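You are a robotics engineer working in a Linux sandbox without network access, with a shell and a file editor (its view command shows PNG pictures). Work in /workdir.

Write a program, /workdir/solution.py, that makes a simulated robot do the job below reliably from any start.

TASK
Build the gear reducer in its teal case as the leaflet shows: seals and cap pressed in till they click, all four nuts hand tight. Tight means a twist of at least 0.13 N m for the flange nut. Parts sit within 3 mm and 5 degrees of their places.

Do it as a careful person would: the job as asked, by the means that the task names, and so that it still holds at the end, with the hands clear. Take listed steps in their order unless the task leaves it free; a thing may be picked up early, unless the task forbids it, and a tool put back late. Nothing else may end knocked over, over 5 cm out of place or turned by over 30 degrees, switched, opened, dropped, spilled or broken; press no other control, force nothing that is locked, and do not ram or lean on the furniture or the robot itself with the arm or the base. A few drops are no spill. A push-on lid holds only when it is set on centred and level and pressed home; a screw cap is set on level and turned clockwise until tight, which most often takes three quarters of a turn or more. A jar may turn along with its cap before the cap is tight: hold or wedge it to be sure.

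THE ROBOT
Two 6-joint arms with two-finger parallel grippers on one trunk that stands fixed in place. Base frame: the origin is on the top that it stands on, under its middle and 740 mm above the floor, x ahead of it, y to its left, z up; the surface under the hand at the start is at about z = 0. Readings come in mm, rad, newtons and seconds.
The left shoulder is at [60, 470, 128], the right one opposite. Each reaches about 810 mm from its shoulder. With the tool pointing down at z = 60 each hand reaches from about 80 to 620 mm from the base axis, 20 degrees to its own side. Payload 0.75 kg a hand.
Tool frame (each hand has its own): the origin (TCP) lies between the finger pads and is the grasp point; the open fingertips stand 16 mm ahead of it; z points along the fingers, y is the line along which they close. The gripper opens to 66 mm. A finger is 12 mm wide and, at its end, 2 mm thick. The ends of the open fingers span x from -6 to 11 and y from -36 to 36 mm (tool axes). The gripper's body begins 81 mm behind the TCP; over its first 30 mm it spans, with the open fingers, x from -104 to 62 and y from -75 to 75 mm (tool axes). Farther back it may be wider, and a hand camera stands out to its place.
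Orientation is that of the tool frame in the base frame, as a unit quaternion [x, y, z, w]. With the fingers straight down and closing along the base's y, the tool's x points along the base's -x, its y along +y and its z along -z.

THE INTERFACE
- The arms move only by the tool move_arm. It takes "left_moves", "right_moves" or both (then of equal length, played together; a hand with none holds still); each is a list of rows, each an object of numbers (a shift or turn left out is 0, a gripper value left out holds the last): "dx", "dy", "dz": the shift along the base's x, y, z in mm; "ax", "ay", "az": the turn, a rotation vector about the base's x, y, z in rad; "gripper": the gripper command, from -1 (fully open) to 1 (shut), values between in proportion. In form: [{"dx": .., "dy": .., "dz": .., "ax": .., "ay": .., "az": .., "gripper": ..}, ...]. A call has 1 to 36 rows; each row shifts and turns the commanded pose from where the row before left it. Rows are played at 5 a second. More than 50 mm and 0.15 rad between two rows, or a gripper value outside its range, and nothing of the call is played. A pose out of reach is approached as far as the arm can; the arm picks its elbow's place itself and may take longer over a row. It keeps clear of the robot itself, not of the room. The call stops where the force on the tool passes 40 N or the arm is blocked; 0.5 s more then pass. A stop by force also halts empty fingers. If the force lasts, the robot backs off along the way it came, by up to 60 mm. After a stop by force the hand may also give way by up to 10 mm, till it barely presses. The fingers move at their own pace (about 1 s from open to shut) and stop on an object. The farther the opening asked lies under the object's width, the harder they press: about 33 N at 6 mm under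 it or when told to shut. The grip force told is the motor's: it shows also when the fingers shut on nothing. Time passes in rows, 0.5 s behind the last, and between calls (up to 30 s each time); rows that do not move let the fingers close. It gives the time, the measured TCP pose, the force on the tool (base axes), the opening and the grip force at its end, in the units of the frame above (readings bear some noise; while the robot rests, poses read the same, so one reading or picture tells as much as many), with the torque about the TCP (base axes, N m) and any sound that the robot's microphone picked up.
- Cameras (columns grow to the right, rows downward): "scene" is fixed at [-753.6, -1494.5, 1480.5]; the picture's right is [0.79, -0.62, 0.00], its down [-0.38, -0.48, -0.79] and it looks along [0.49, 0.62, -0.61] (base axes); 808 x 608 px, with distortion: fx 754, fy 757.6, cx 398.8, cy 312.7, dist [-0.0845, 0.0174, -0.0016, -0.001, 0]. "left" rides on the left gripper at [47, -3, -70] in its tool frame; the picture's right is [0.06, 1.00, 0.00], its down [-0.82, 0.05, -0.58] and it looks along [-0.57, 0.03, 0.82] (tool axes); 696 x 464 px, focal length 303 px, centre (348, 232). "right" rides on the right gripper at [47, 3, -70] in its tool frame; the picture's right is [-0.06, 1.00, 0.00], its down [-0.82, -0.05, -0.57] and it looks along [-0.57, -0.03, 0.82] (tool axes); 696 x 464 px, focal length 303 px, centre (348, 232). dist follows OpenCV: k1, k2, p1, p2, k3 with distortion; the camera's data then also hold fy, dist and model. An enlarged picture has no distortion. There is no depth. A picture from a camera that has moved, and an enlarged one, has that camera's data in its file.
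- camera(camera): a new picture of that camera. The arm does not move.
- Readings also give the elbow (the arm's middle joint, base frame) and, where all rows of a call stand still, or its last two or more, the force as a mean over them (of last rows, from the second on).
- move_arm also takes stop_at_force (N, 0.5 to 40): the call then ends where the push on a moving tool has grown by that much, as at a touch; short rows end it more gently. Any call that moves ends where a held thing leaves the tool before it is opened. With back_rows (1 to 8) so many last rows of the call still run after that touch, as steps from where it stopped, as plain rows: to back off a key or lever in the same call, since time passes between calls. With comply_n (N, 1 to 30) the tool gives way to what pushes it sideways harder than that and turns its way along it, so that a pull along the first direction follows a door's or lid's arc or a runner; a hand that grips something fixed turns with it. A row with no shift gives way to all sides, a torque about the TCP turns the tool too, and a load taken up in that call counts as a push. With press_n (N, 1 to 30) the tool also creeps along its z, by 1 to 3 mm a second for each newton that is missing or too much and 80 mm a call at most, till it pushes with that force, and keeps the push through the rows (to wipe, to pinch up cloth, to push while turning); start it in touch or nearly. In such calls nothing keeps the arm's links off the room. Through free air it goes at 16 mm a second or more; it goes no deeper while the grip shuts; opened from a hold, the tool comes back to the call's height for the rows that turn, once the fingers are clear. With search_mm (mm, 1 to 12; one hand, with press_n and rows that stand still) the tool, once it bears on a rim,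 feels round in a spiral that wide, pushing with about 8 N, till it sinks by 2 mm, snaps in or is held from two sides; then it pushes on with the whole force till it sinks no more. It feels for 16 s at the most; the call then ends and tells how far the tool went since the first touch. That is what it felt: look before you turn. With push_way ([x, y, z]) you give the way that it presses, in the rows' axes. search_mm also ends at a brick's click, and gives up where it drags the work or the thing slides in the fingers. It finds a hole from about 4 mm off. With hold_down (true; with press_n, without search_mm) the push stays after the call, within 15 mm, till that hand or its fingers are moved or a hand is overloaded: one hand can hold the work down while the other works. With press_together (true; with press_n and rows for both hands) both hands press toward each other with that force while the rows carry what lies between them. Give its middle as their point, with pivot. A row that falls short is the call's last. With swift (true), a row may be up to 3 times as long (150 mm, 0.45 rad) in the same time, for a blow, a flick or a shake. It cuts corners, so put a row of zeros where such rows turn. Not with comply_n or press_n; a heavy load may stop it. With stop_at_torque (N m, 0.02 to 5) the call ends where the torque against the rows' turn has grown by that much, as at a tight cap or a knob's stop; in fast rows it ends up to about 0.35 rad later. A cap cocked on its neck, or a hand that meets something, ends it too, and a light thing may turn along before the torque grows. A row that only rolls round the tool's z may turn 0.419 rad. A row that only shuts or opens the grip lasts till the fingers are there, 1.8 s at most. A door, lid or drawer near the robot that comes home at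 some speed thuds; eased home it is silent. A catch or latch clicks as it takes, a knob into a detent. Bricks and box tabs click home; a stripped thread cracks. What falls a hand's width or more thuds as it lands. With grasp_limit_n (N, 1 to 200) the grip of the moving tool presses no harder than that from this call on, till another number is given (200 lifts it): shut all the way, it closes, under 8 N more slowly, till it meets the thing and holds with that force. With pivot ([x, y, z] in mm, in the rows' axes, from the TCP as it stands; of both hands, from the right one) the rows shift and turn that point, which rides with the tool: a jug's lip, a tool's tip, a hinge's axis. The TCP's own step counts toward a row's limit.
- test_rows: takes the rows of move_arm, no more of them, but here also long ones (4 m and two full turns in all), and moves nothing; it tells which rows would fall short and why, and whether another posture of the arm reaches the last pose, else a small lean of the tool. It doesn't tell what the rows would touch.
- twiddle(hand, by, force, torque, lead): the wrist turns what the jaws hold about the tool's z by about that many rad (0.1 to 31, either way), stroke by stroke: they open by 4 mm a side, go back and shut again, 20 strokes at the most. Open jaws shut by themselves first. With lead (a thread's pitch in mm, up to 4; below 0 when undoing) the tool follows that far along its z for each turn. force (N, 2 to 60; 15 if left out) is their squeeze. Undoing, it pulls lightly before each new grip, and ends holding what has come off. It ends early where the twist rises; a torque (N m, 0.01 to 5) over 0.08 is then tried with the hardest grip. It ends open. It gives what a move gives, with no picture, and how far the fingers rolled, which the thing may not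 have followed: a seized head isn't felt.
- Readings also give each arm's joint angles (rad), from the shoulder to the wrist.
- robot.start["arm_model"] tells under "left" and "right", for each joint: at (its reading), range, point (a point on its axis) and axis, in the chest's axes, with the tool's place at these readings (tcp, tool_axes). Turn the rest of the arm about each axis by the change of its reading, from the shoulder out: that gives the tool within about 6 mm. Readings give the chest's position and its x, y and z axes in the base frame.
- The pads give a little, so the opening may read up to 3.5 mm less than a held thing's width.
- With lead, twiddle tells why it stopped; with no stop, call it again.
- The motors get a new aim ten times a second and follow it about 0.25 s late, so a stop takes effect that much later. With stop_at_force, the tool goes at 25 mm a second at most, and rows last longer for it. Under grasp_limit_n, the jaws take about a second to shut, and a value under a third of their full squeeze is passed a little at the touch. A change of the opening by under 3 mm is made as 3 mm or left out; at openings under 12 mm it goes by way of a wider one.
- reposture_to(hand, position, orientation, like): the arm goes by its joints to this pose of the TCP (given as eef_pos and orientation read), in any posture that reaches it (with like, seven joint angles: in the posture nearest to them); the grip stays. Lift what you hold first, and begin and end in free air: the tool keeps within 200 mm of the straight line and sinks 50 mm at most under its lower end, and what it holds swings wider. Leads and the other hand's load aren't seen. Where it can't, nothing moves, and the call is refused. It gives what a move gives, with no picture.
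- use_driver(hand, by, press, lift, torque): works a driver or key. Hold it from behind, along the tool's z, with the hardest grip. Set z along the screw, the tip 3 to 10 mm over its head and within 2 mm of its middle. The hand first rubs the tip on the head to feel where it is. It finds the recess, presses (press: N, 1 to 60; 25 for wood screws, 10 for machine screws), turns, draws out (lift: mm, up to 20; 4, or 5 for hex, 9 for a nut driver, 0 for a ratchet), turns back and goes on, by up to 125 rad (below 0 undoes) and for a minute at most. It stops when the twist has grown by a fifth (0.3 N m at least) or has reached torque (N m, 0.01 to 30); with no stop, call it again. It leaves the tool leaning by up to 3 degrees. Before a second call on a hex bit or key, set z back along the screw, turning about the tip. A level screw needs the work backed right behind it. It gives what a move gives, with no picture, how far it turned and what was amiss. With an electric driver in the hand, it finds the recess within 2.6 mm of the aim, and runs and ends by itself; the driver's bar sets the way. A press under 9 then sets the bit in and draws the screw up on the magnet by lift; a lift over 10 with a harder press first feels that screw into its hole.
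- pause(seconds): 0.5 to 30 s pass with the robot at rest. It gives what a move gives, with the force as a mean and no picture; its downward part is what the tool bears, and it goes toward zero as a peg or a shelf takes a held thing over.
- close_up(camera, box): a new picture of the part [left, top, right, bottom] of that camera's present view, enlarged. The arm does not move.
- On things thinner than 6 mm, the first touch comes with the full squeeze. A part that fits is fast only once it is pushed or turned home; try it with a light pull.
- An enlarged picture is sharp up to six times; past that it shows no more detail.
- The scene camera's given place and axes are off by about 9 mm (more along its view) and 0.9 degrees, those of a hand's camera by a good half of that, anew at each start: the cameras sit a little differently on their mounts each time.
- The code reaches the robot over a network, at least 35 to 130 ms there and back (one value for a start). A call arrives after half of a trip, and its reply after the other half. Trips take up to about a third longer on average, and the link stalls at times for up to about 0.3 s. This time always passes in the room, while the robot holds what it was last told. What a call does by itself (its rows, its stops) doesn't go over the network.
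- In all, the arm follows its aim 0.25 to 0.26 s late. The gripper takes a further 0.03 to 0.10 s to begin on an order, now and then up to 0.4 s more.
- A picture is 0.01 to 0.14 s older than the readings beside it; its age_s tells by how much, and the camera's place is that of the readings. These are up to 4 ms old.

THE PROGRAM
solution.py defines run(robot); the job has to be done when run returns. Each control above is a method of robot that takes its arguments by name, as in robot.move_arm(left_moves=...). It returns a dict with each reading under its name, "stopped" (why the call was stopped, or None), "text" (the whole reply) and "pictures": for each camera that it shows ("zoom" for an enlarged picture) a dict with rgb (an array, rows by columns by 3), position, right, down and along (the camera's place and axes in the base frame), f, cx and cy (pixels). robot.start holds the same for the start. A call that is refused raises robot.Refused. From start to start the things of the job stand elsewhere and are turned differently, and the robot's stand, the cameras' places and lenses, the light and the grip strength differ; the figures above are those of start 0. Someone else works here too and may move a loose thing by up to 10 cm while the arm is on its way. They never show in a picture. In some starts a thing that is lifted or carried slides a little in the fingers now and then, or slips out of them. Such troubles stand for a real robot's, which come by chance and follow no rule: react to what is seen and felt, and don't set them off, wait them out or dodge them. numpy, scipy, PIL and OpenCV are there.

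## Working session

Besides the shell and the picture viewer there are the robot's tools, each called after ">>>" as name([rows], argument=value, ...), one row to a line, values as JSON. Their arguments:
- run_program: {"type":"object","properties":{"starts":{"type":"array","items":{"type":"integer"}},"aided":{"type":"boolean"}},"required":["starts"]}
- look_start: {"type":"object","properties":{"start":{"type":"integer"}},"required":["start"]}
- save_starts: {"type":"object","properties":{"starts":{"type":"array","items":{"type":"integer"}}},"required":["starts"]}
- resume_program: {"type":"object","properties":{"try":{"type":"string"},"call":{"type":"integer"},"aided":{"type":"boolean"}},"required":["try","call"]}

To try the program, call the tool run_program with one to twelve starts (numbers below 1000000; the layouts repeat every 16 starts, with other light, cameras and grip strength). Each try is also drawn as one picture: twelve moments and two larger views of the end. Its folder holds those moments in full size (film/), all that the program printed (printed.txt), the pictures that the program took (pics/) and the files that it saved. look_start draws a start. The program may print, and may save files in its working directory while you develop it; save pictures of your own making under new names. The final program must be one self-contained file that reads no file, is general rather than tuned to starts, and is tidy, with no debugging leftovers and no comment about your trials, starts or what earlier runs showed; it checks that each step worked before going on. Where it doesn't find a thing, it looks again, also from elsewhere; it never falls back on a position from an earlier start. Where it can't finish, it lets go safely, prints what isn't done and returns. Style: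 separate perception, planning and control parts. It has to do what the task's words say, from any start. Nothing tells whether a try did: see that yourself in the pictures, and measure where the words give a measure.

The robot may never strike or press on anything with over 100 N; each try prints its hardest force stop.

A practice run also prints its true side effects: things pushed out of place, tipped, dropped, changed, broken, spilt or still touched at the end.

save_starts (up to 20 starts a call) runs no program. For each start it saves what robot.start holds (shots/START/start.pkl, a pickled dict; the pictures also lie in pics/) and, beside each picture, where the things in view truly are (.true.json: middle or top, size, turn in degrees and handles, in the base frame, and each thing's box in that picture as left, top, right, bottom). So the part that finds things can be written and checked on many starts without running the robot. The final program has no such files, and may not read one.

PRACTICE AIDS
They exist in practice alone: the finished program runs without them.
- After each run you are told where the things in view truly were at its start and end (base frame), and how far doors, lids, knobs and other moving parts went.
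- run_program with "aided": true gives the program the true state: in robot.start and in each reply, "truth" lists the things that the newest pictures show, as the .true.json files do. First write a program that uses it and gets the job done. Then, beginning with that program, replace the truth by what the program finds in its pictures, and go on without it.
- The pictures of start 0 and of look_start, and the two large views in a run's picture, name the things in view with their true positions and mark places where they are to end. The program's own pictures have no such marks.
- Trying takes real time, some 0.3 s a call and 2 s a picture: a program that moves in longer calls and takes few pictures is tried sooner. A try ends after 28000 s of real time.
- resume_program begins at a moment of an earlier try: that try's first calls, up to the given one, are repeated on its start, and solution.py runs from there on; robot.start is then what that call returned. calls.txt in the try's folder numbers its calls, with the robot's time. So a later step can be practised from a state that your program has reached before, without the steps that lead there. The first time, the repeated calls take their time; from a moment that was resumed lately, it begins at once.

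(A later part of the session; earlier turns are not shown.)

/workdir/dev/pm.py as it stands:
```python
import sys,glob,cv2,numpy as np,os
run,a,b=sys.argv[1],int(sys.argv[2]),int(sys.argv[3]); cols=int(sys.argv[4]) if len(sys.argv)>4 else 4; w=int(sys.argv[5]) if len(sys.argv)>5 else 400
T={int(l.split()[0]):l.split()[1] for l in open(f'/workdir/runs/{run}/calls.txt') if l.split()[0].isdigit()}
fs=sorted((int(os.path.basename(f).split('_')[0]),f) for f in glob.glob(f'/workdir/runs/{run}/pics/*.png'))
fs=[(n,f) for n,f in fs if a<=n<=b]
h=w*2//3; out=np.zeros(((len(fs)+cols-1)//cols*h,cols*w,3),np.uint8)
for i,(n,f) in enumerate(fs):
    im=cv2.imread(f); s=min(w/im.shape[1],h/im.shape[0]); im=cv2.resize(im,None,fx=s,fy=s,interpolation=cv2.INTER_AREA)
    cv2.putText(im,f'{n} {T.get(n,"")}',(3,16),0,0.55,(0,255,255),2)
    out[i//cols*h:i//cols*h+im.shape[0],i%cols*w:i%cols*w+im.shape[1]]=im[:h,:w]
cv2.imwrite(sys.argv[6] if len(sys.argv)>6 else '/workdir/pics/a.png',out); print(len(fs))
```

View /workdir/pics/a.png

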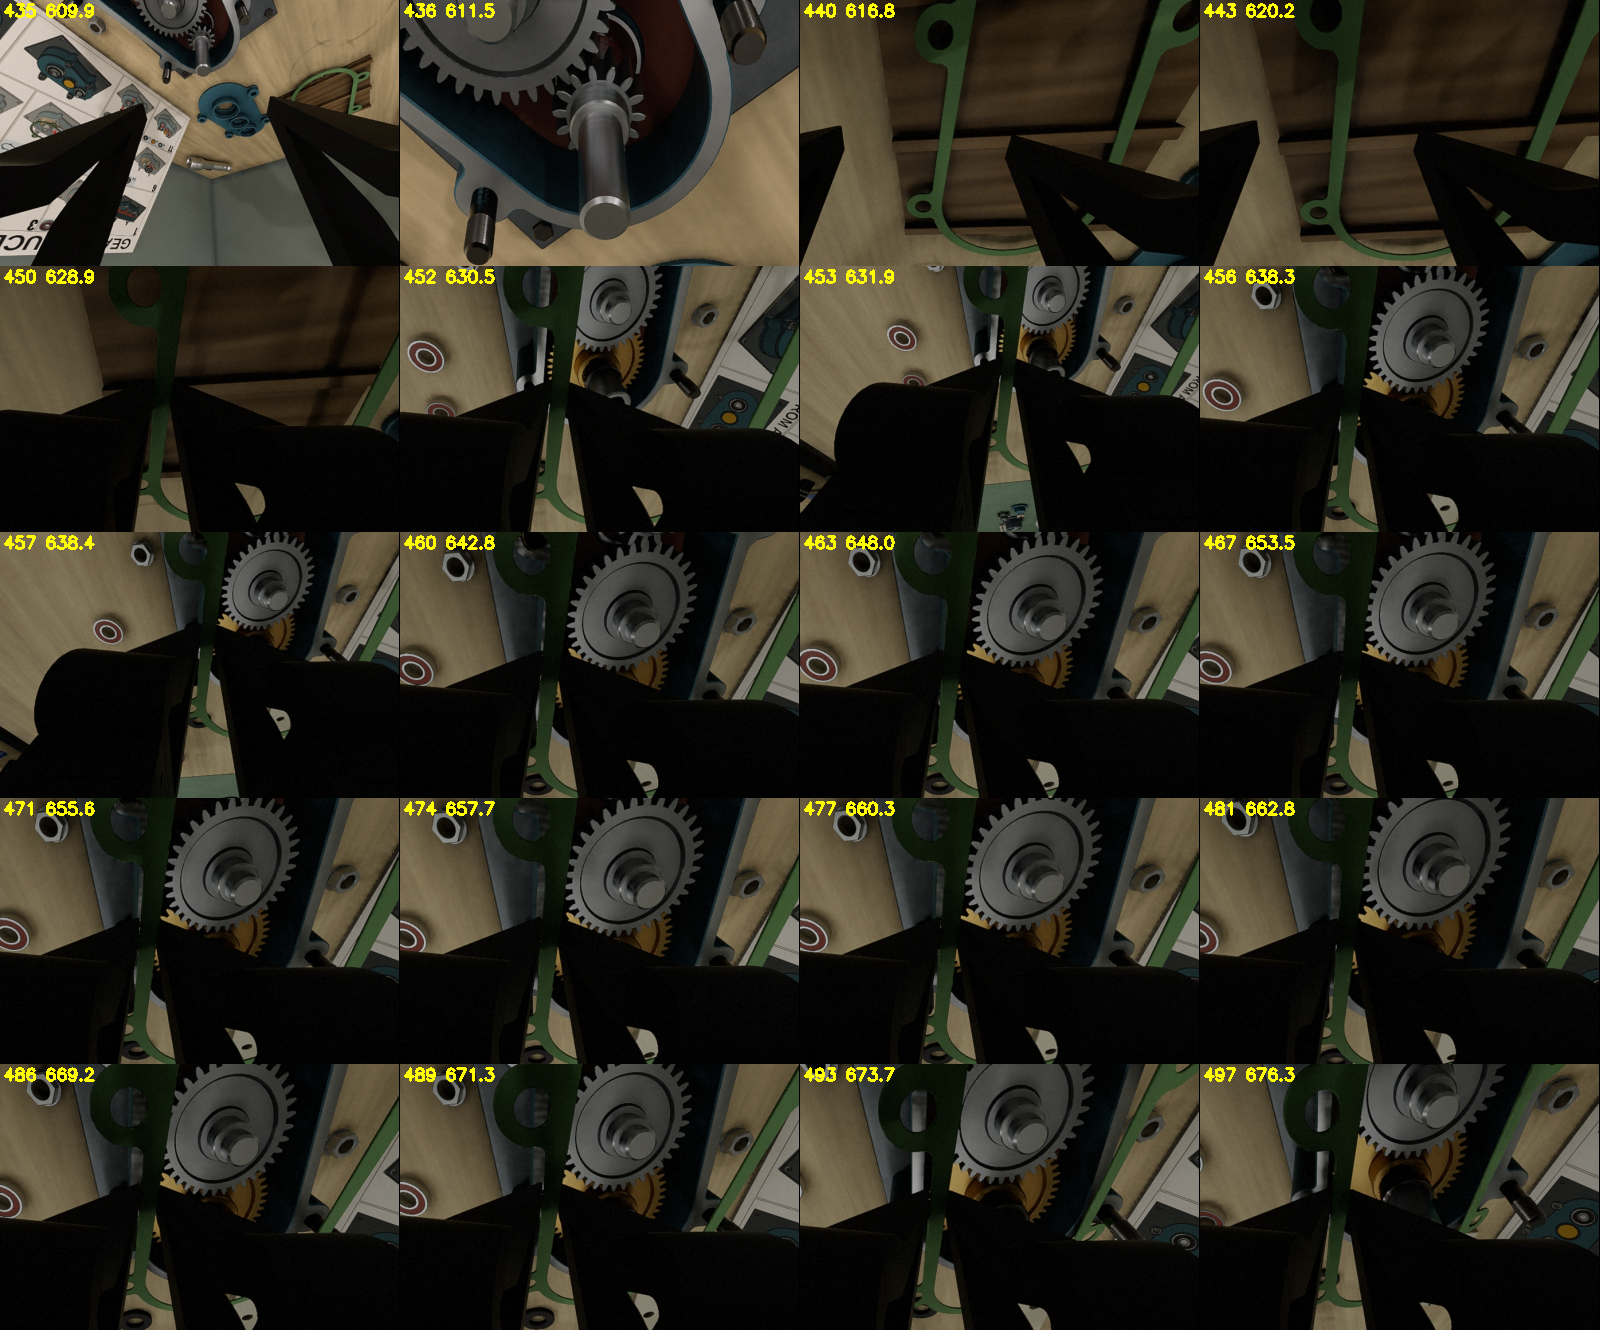

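View /workdir/pics/b.png

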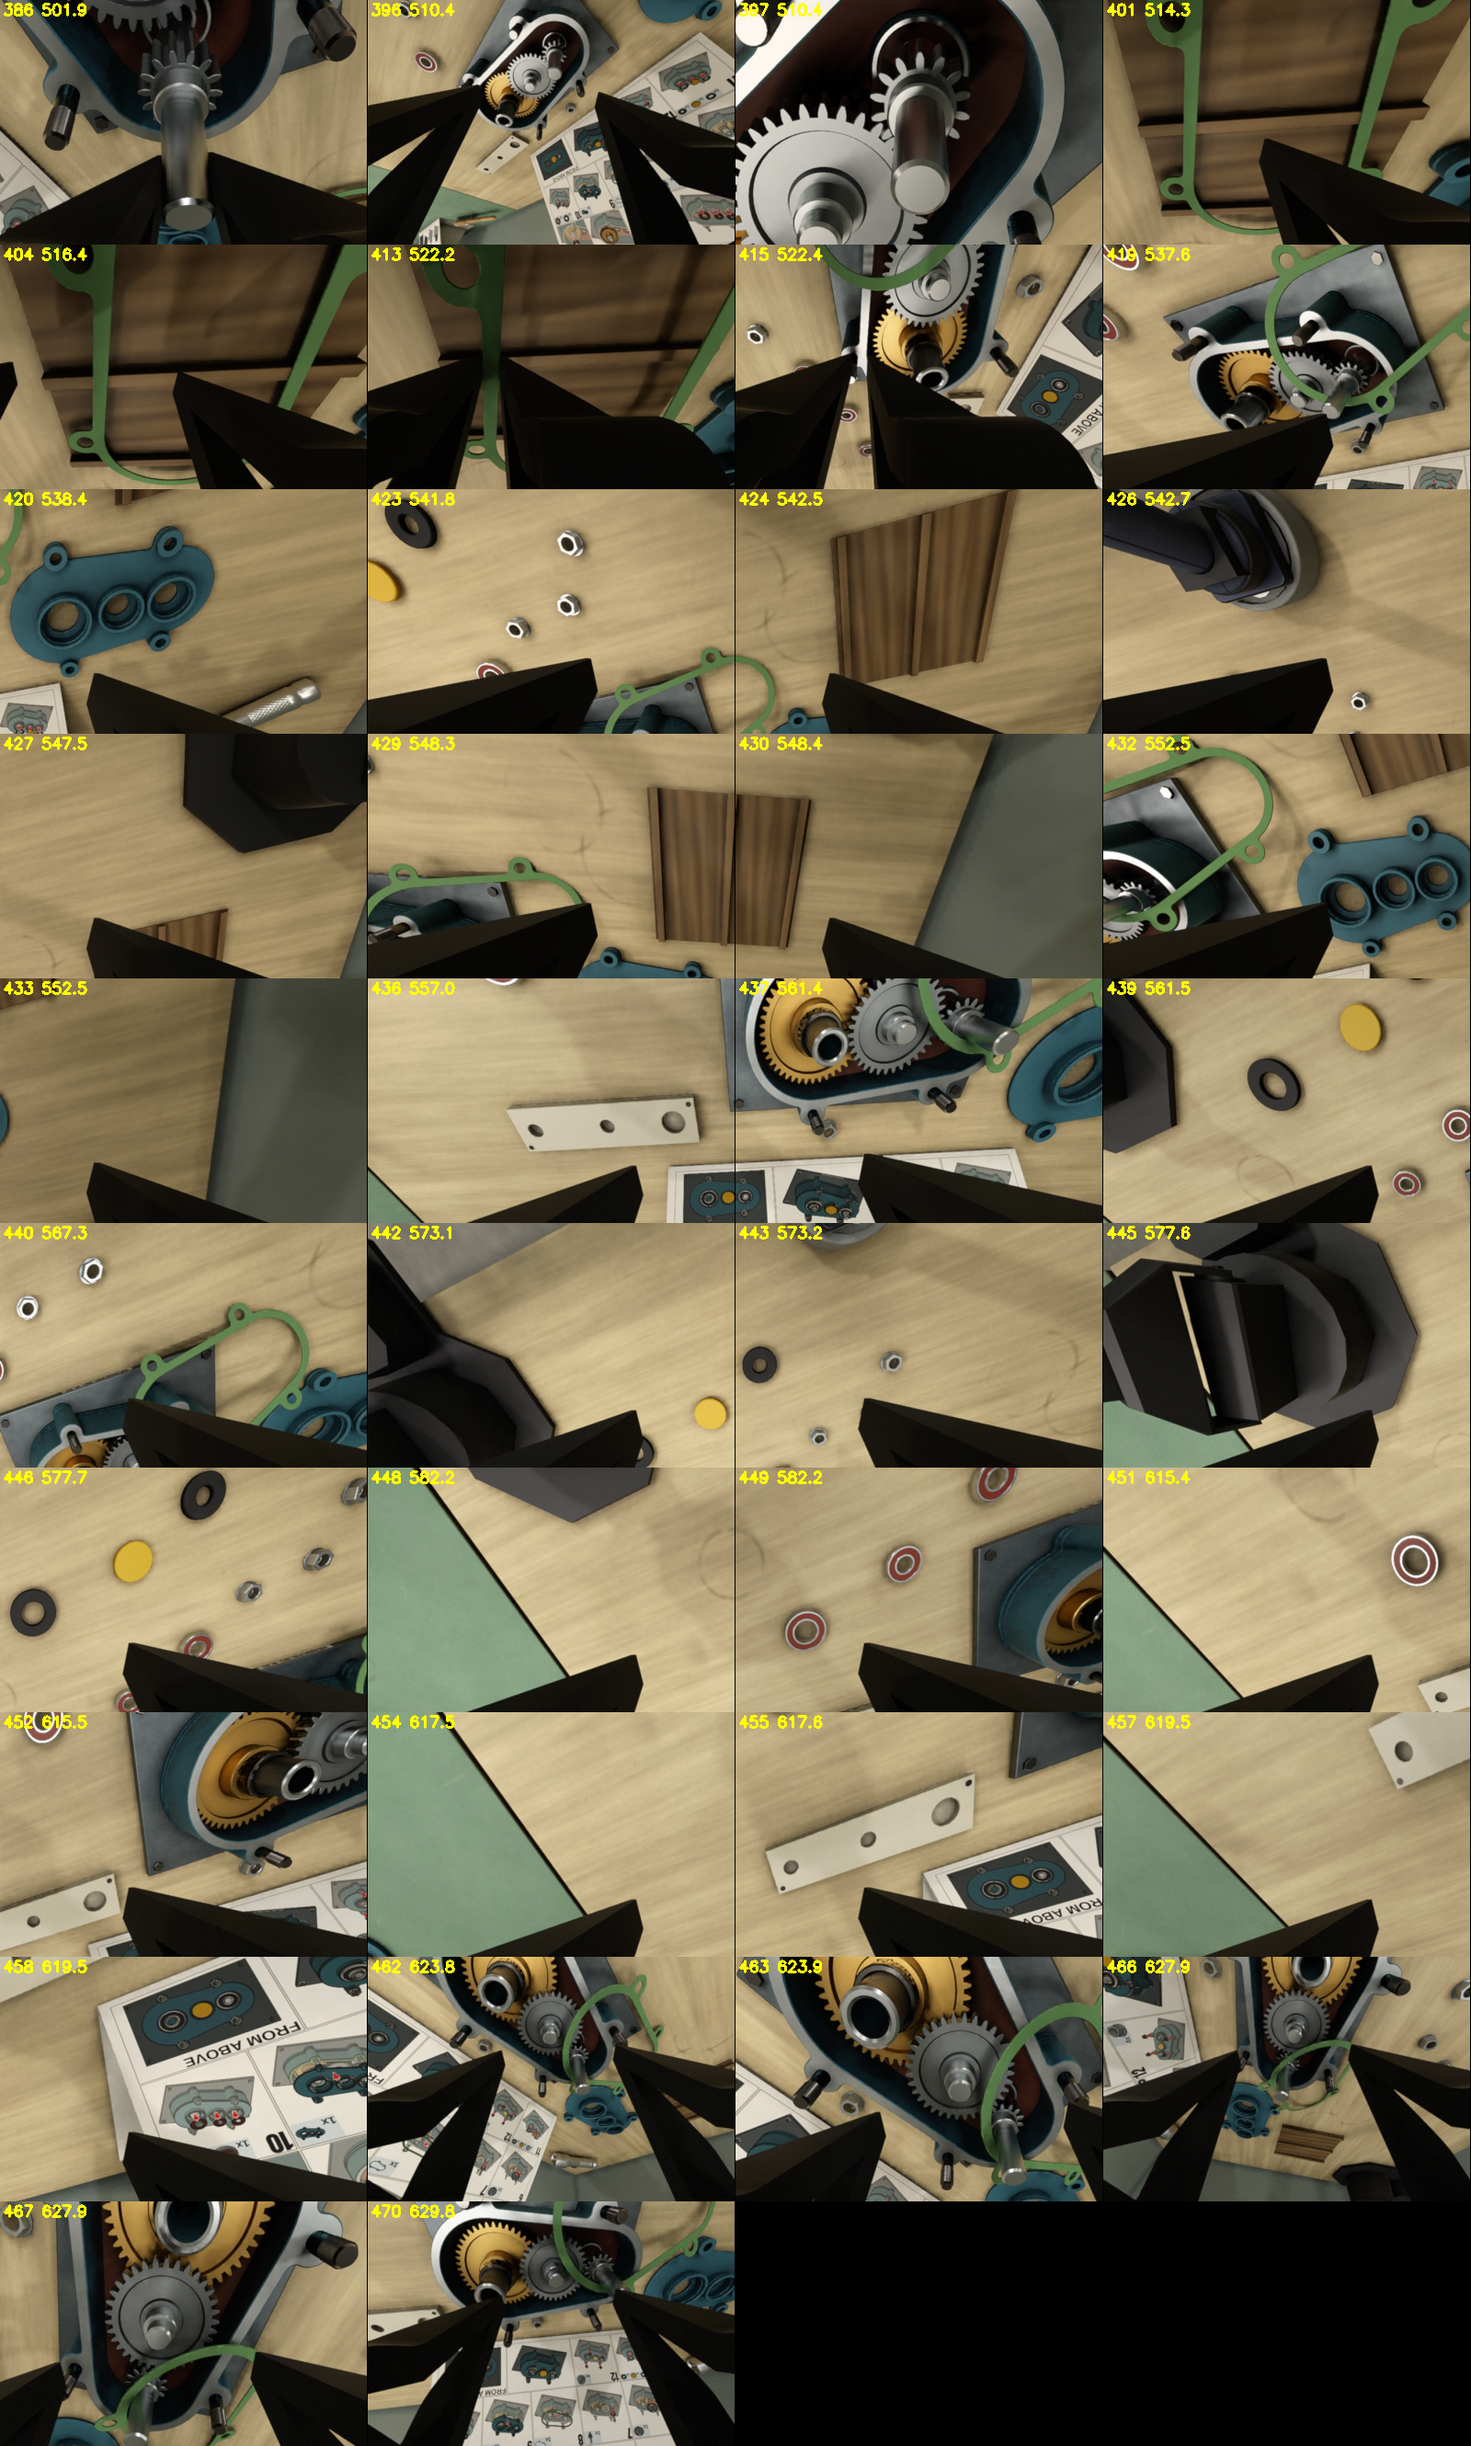

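```bash
cd /workdir; python dev/pm.py 067_start1060 489 530 5 320; grep -c . runs/067_start1065/calls.txt; cat runs/067_start1065/printed.txt | tail -8; ls runs/067_start1065/film runs/067_start1062/film; cat runs/067_start1060/pics/489_zoom.json | head -c 900; echo; grep -n "clicks" -r src | cut -c1-170; sed -n 1,60p src/k_hand.py
```

```text
20
1572
wheel: the wheel does not enter its place
cover: the left hand has lost its part
layshaft's bearing in the cover: the right hand has lost its part
large seal: the right hand has lost its part
nut 3: the nut is not where it was
The gear reducer is built.
runs/067_start1062/film:
00_0s.png
01_22s.png
02_60s.png
03_115s.png
04_147s.png
05_185s.png
06_264s.png
07_332s.png
08_438s.png
09_566s.png
10_851s.png
11_980s.png

runs/067_start1065/film:
00_0s.png
01_50s.png
02_124s.png
03_248s.png
04_389s.png
05_594s.png
06_861s.png
07_1066s.png
08_1312s.png
09_1713s.png
10_2109s.png
11_2468s.png
{"position": [368.7, 27.6, 186.5], "right": [0.9911, -0.1261, 0.0426], "down": [-0.1265, -0.7925, 0.5966], "along": [-0.0414, -0.5968, -0.8014], "f": 392.3, "cx": 245.0, "cy": 300.7, "age_s": 0.037}
src/k_hand.py:38:    """The robot with its newest readings and a count of the clicks that it has heard."""
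src/k_hand.py:41:        self.robot, self.readings, self.clicks = robot, robot.start, 0
src/k_hand.py:50:        self.clicks += any(line.startswith("heard") and ("snap" in line or "click" in line) for line in lines)
src/k_hand.py:254:    def bear_down(self, force, clicks):
src/k_hand.py:255:        """Pushes down harder and harder, up to a force or until more than so many clicks are heard, and eases off."""
src/k_hand.py:257:        while self.link.clicks == clicks and self.force[2] < force and depth < 1.8 * force:
src/m_skills.py:334:    hand, clicks = cell.take(side), cell.link.clicks
src/m_skills.py:341:    hand.bear_down(force, clicks)
src/n_job.py:20:    clicks: bool = False
src/n_job.py:25:        return (35, 35, 35) if self.clicks else (14, 20, 28) if self.spans or self.part is NUT else ()
src/n_job.py:57:    Step("small seal", SMALL_SEAL, Seat(at(INPUT, 86.5), (35.5,), 3, hosts=(COVER,)), 5.5, (24,), clicks=True),
src/n_job.py:58:    Step("cap", CAP, Seat(at(LAY, 86.5), release=3.5, hosts=(COVER,), by_eye=True), 5.5, (16,), clicks=True),
src/n_job.py:59:    Step("large seal", LARGE_SEAL, Seat(at(OUTPUT, 87.5), (18.5,), 2, hosts=(COVER,)), 5.5, (35,), clicks=True),
src/n_job.py:167:    def _secure(self, step, item, clicks):
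src/n_job.py:171:            if step.clicks and self.cell.link.clicks > clicks:
src/n_job.py:177:            if step.is_home(miss) and (tight if step.part is NUT else not step.clicks or force is None):
src/n_job.py:190:        bench, clicks = self.bench, self.cell.link.clicks
src/n_job.py:198:                home, seen = self._secure(step, placed, clicks)

# ======================================================================================
# CONTROL: the arms
# ======================================================================================

ROW_KEYS = ("dx", "dy", "dz", "ax", "ay", "az")
WIDEST = 66.0
FINGERTIPS = np.array([PAD, 0, TIP])
# How widely each joint's resting place scatters from move to move.
SCATTER = np.array([1.7, 1.5, 4.0, 1.9, 3.5, 2.4]) / 1000
# Joint steps too small to be worth starting: the other joints make up for them.
STICKING = np.array([0.4, 13.0, 1.0, 1.0, 0.8, 1.5]) / 1000


class Trouble(Exception):
    """Something did not work as it should, and may be tried again."""


class Missing(Trouble):
    """A part is not where it was thought to be."""


class Slipped(Trouble):
    """A part has left the fingers."""


class Hopeless(Exception):
    """The job cannot be finished."""


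def joint_play(arm, q):
    """Half the play that friction leaves between each joint and its command."""
    span = length((arm.tool(q)[:3, 3] - arm.shoulder)[:2])
    return np.array([2.6, 2 + 0.03 * span, 6.5, 3.2, 2.5, 2.4]) / 1000


class Link:
    """The robot with its newest readings and a count of the clicks that it has heard."""

    def __init__(self, robot):
        self.robot, self.readings, self.clicks = robot, robot.start, 0

    def move(self, **arguments):
        """Plays one call. Gives why it was stopped, refused or fell short, or None."""
        try:
            self.readings = self.robot.move_arm(**arguments)
        except self.robot.Refused as refusal:
            return f"refused: {refusal}"
        lines = self.readings["text"].splitlines()
        self.clicks += any(line.startswith("heard") and ("snap" in line or "click" in line) for line in lines)
        return self.readings["stopped"] or next((line for line in lines if "out of reach" in line), None)

    def picture(self, camera, box=None):
        reply = self.robot.camera(camera=camera) if box is None else self.robot.close_up(camera=camera, box=box)
        return reply["pictures"][camera if box is None else "zoom"]


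class Hand:
    """An arm with its gripper and camera. Its goals are true poses of the tool."""
```

View /workdir/pics/a.png

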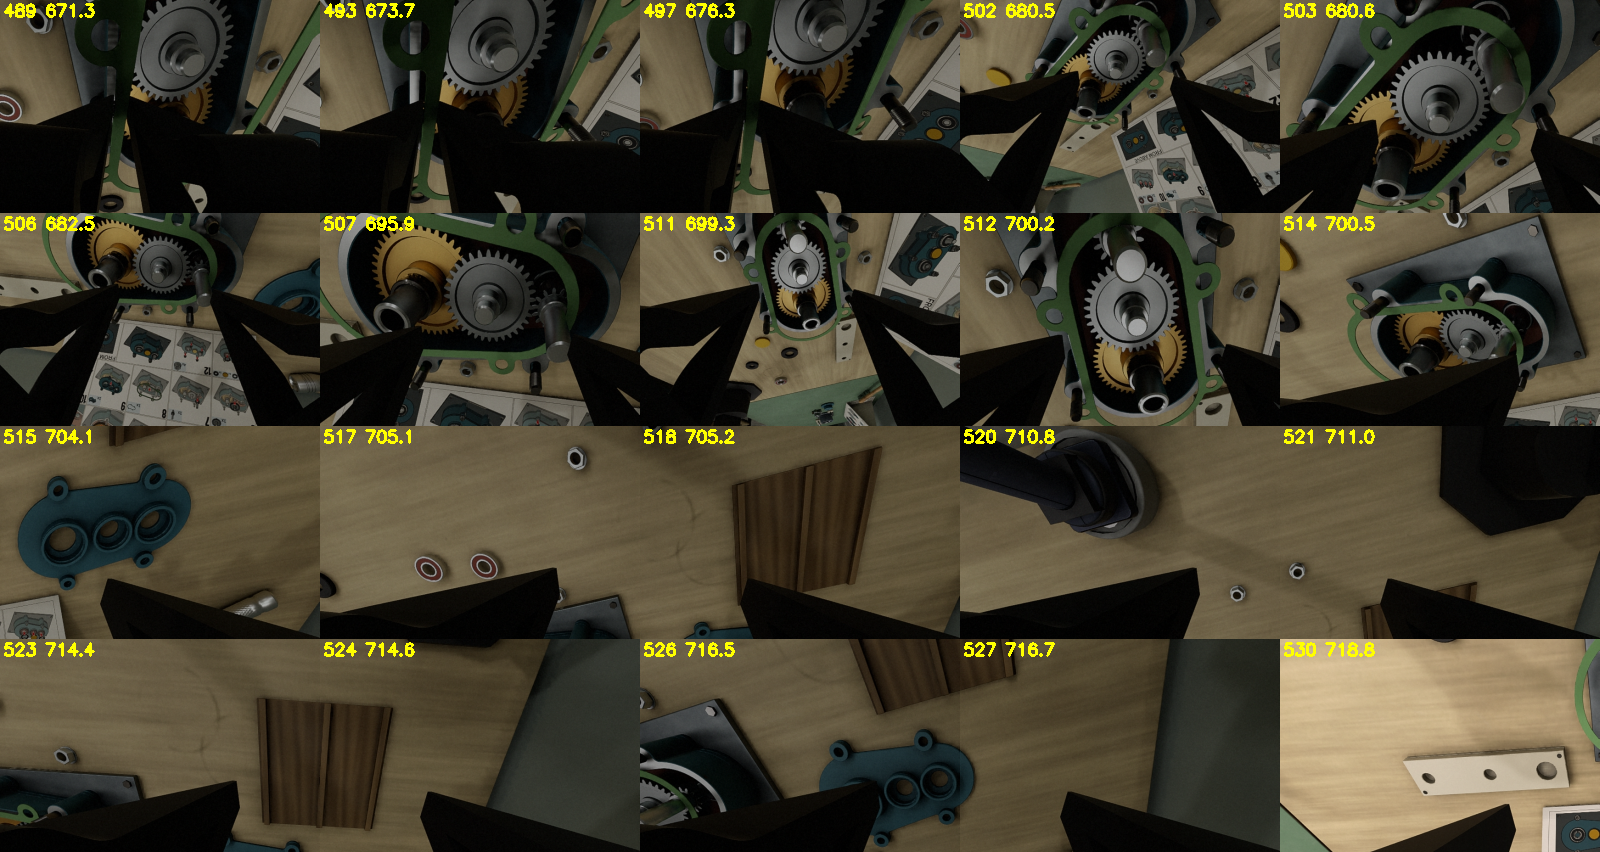

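View /workdir/runs/067_start1062/film.png

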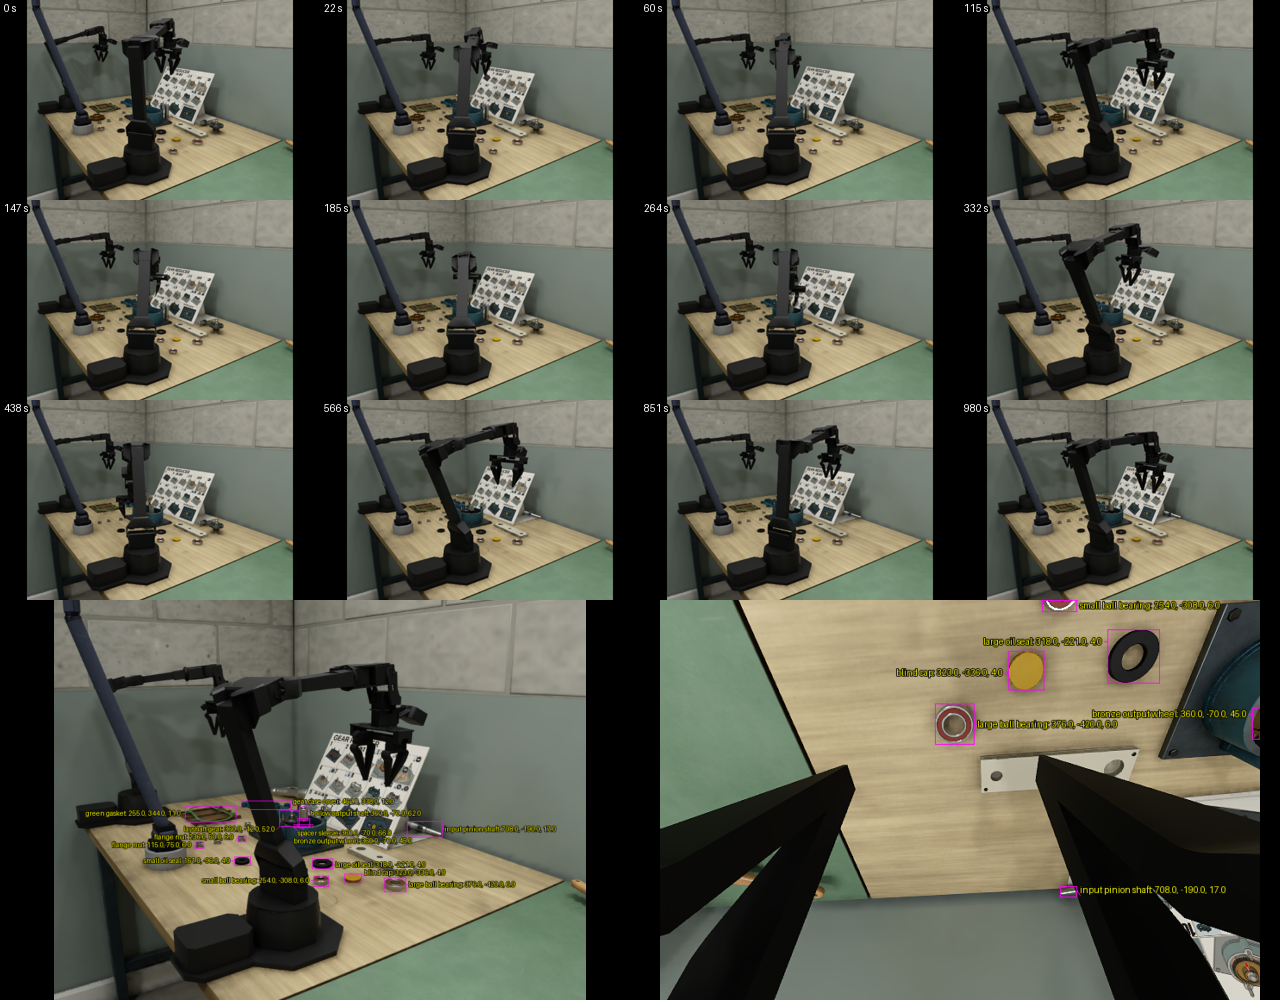

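```bash
cd /workdir; ls runs/067_start1062/pics | grep png | sed 's/.png//' | sort -n | awk -F_ '$1>340 && $1<450{printf "%s ", $0}'; echo; python dev/pm.py 067_start1062 385 440 5 300; ls runs/067_start1065/pics | grep png | sed 's/.png//' | sort -n | awk -F_ '$1>940 && $1<1130{printf "%s ", $0}'; python dev/pm.py 067_start1065 1010 1130 6 260 pics/b.png; sed -n 245,275p src/k_hand.py; grep -h -o "heard[^|]*" runs/06[5]*/notes.txt runs/058*/notes.txt | sed 's/[0-9.]\+/N/g' | sort | uniq -c
```

```text
342_zoom 348_zoom 350_zoom 351_right 353_zoom 354_right 366_right 367_zoom 370_zoom 373_zoom 383_zoom 385_zoom 386_right 388_zoom 389_right 399_right 400_zoom 404_zoom 407_zoom 413_zoom 418_zoom 419_zoom 421_zoom 422_zoom 424_zoom 425_zoom 427_zoom 428_zoom 431_zoom 432_zoom 434_zoom 435_zoom 437_zoom 438_zoom 440_zoom 441_zoom 444_zoom 445_zoom 447_zoom 448_zoom 
24
944_zoom 946_zoom 947_right 949_zoom 950_right 954_zoom 960_left 961_zoom 963_left 975_zoom 978_zoom 986_zoom 991_zoom 992_zoom 994_zoom 995_zoom 997_zoom 998_zoom 1000_zoom 1001_zoom 1003_zoom 1004_zoom 1006_zoom 1007_zoom 1009_zoom 1010_zoom 1012_zoom 1013_zoom 1016_zoom 1017_zoom 1019_zoom 1020_zoom 1022_zoom 1023_zoom 1025_zoom 1026_zoom 1028_zoom 1029_zoom 1034_zoom 1037_zoom 1043_zoom 1049_right 1050_zoom 1053_right 1054_zoom 1056_right 1070_right 1071_zoom 1074_right 1075_zoom 1077_right 1093_right 1094_zoom 1097_right 1098_zoom 1101_right 1102_zoom 1104_right 1118_right 1119_zoom 1122_right 1123_zoom 1126_right 1127_zoom 40
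        return deeper

    def descend(self, goal):
        """Lowers the fingers to where they may touch something. Tells whether they got there."""
        deeper = self.lower(goal, pace=6)
        if self.above(goal) < -1.2:
            self.move(raised(goal, -deeper - 0.7 * self.above(goal)), touch=True)
        return self.above(goal) < 2.0

    def bear_down(self, force, clicks):
        """Pushes down harder and harder, up to a force or until more than so many clicks are heard, and eases off."""
        depth = 0.0
        while self.link.clicks == clicks and self.force[2] < force and depth < 1.8 * force:
            step = float(np.clip(0.7 * (force - self.force[2]), 3, 12))
            if self.play([{"dz": -step / 3}] * 3 + [{"dz": 0.0}] * 2):
                return
            depth += step
            note("   bear", depth, self.force, self.tool[:3, 3])
        if depth:
            self.play([{"dz": depth / 4}] * 4)

    @staticmethod
    def _grip_value(opening):
        return float(np.clip(1 - 2 * opening / WIDEST, -1, 1))

    def grip(self, opening):
        """Sets the fingers and waits for them."""
        self.play([{"gripper": self._grip_value(opening)}])
        return self.opening
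      3 heard: pop
     66 heard: snap
      5 heard: thud
```

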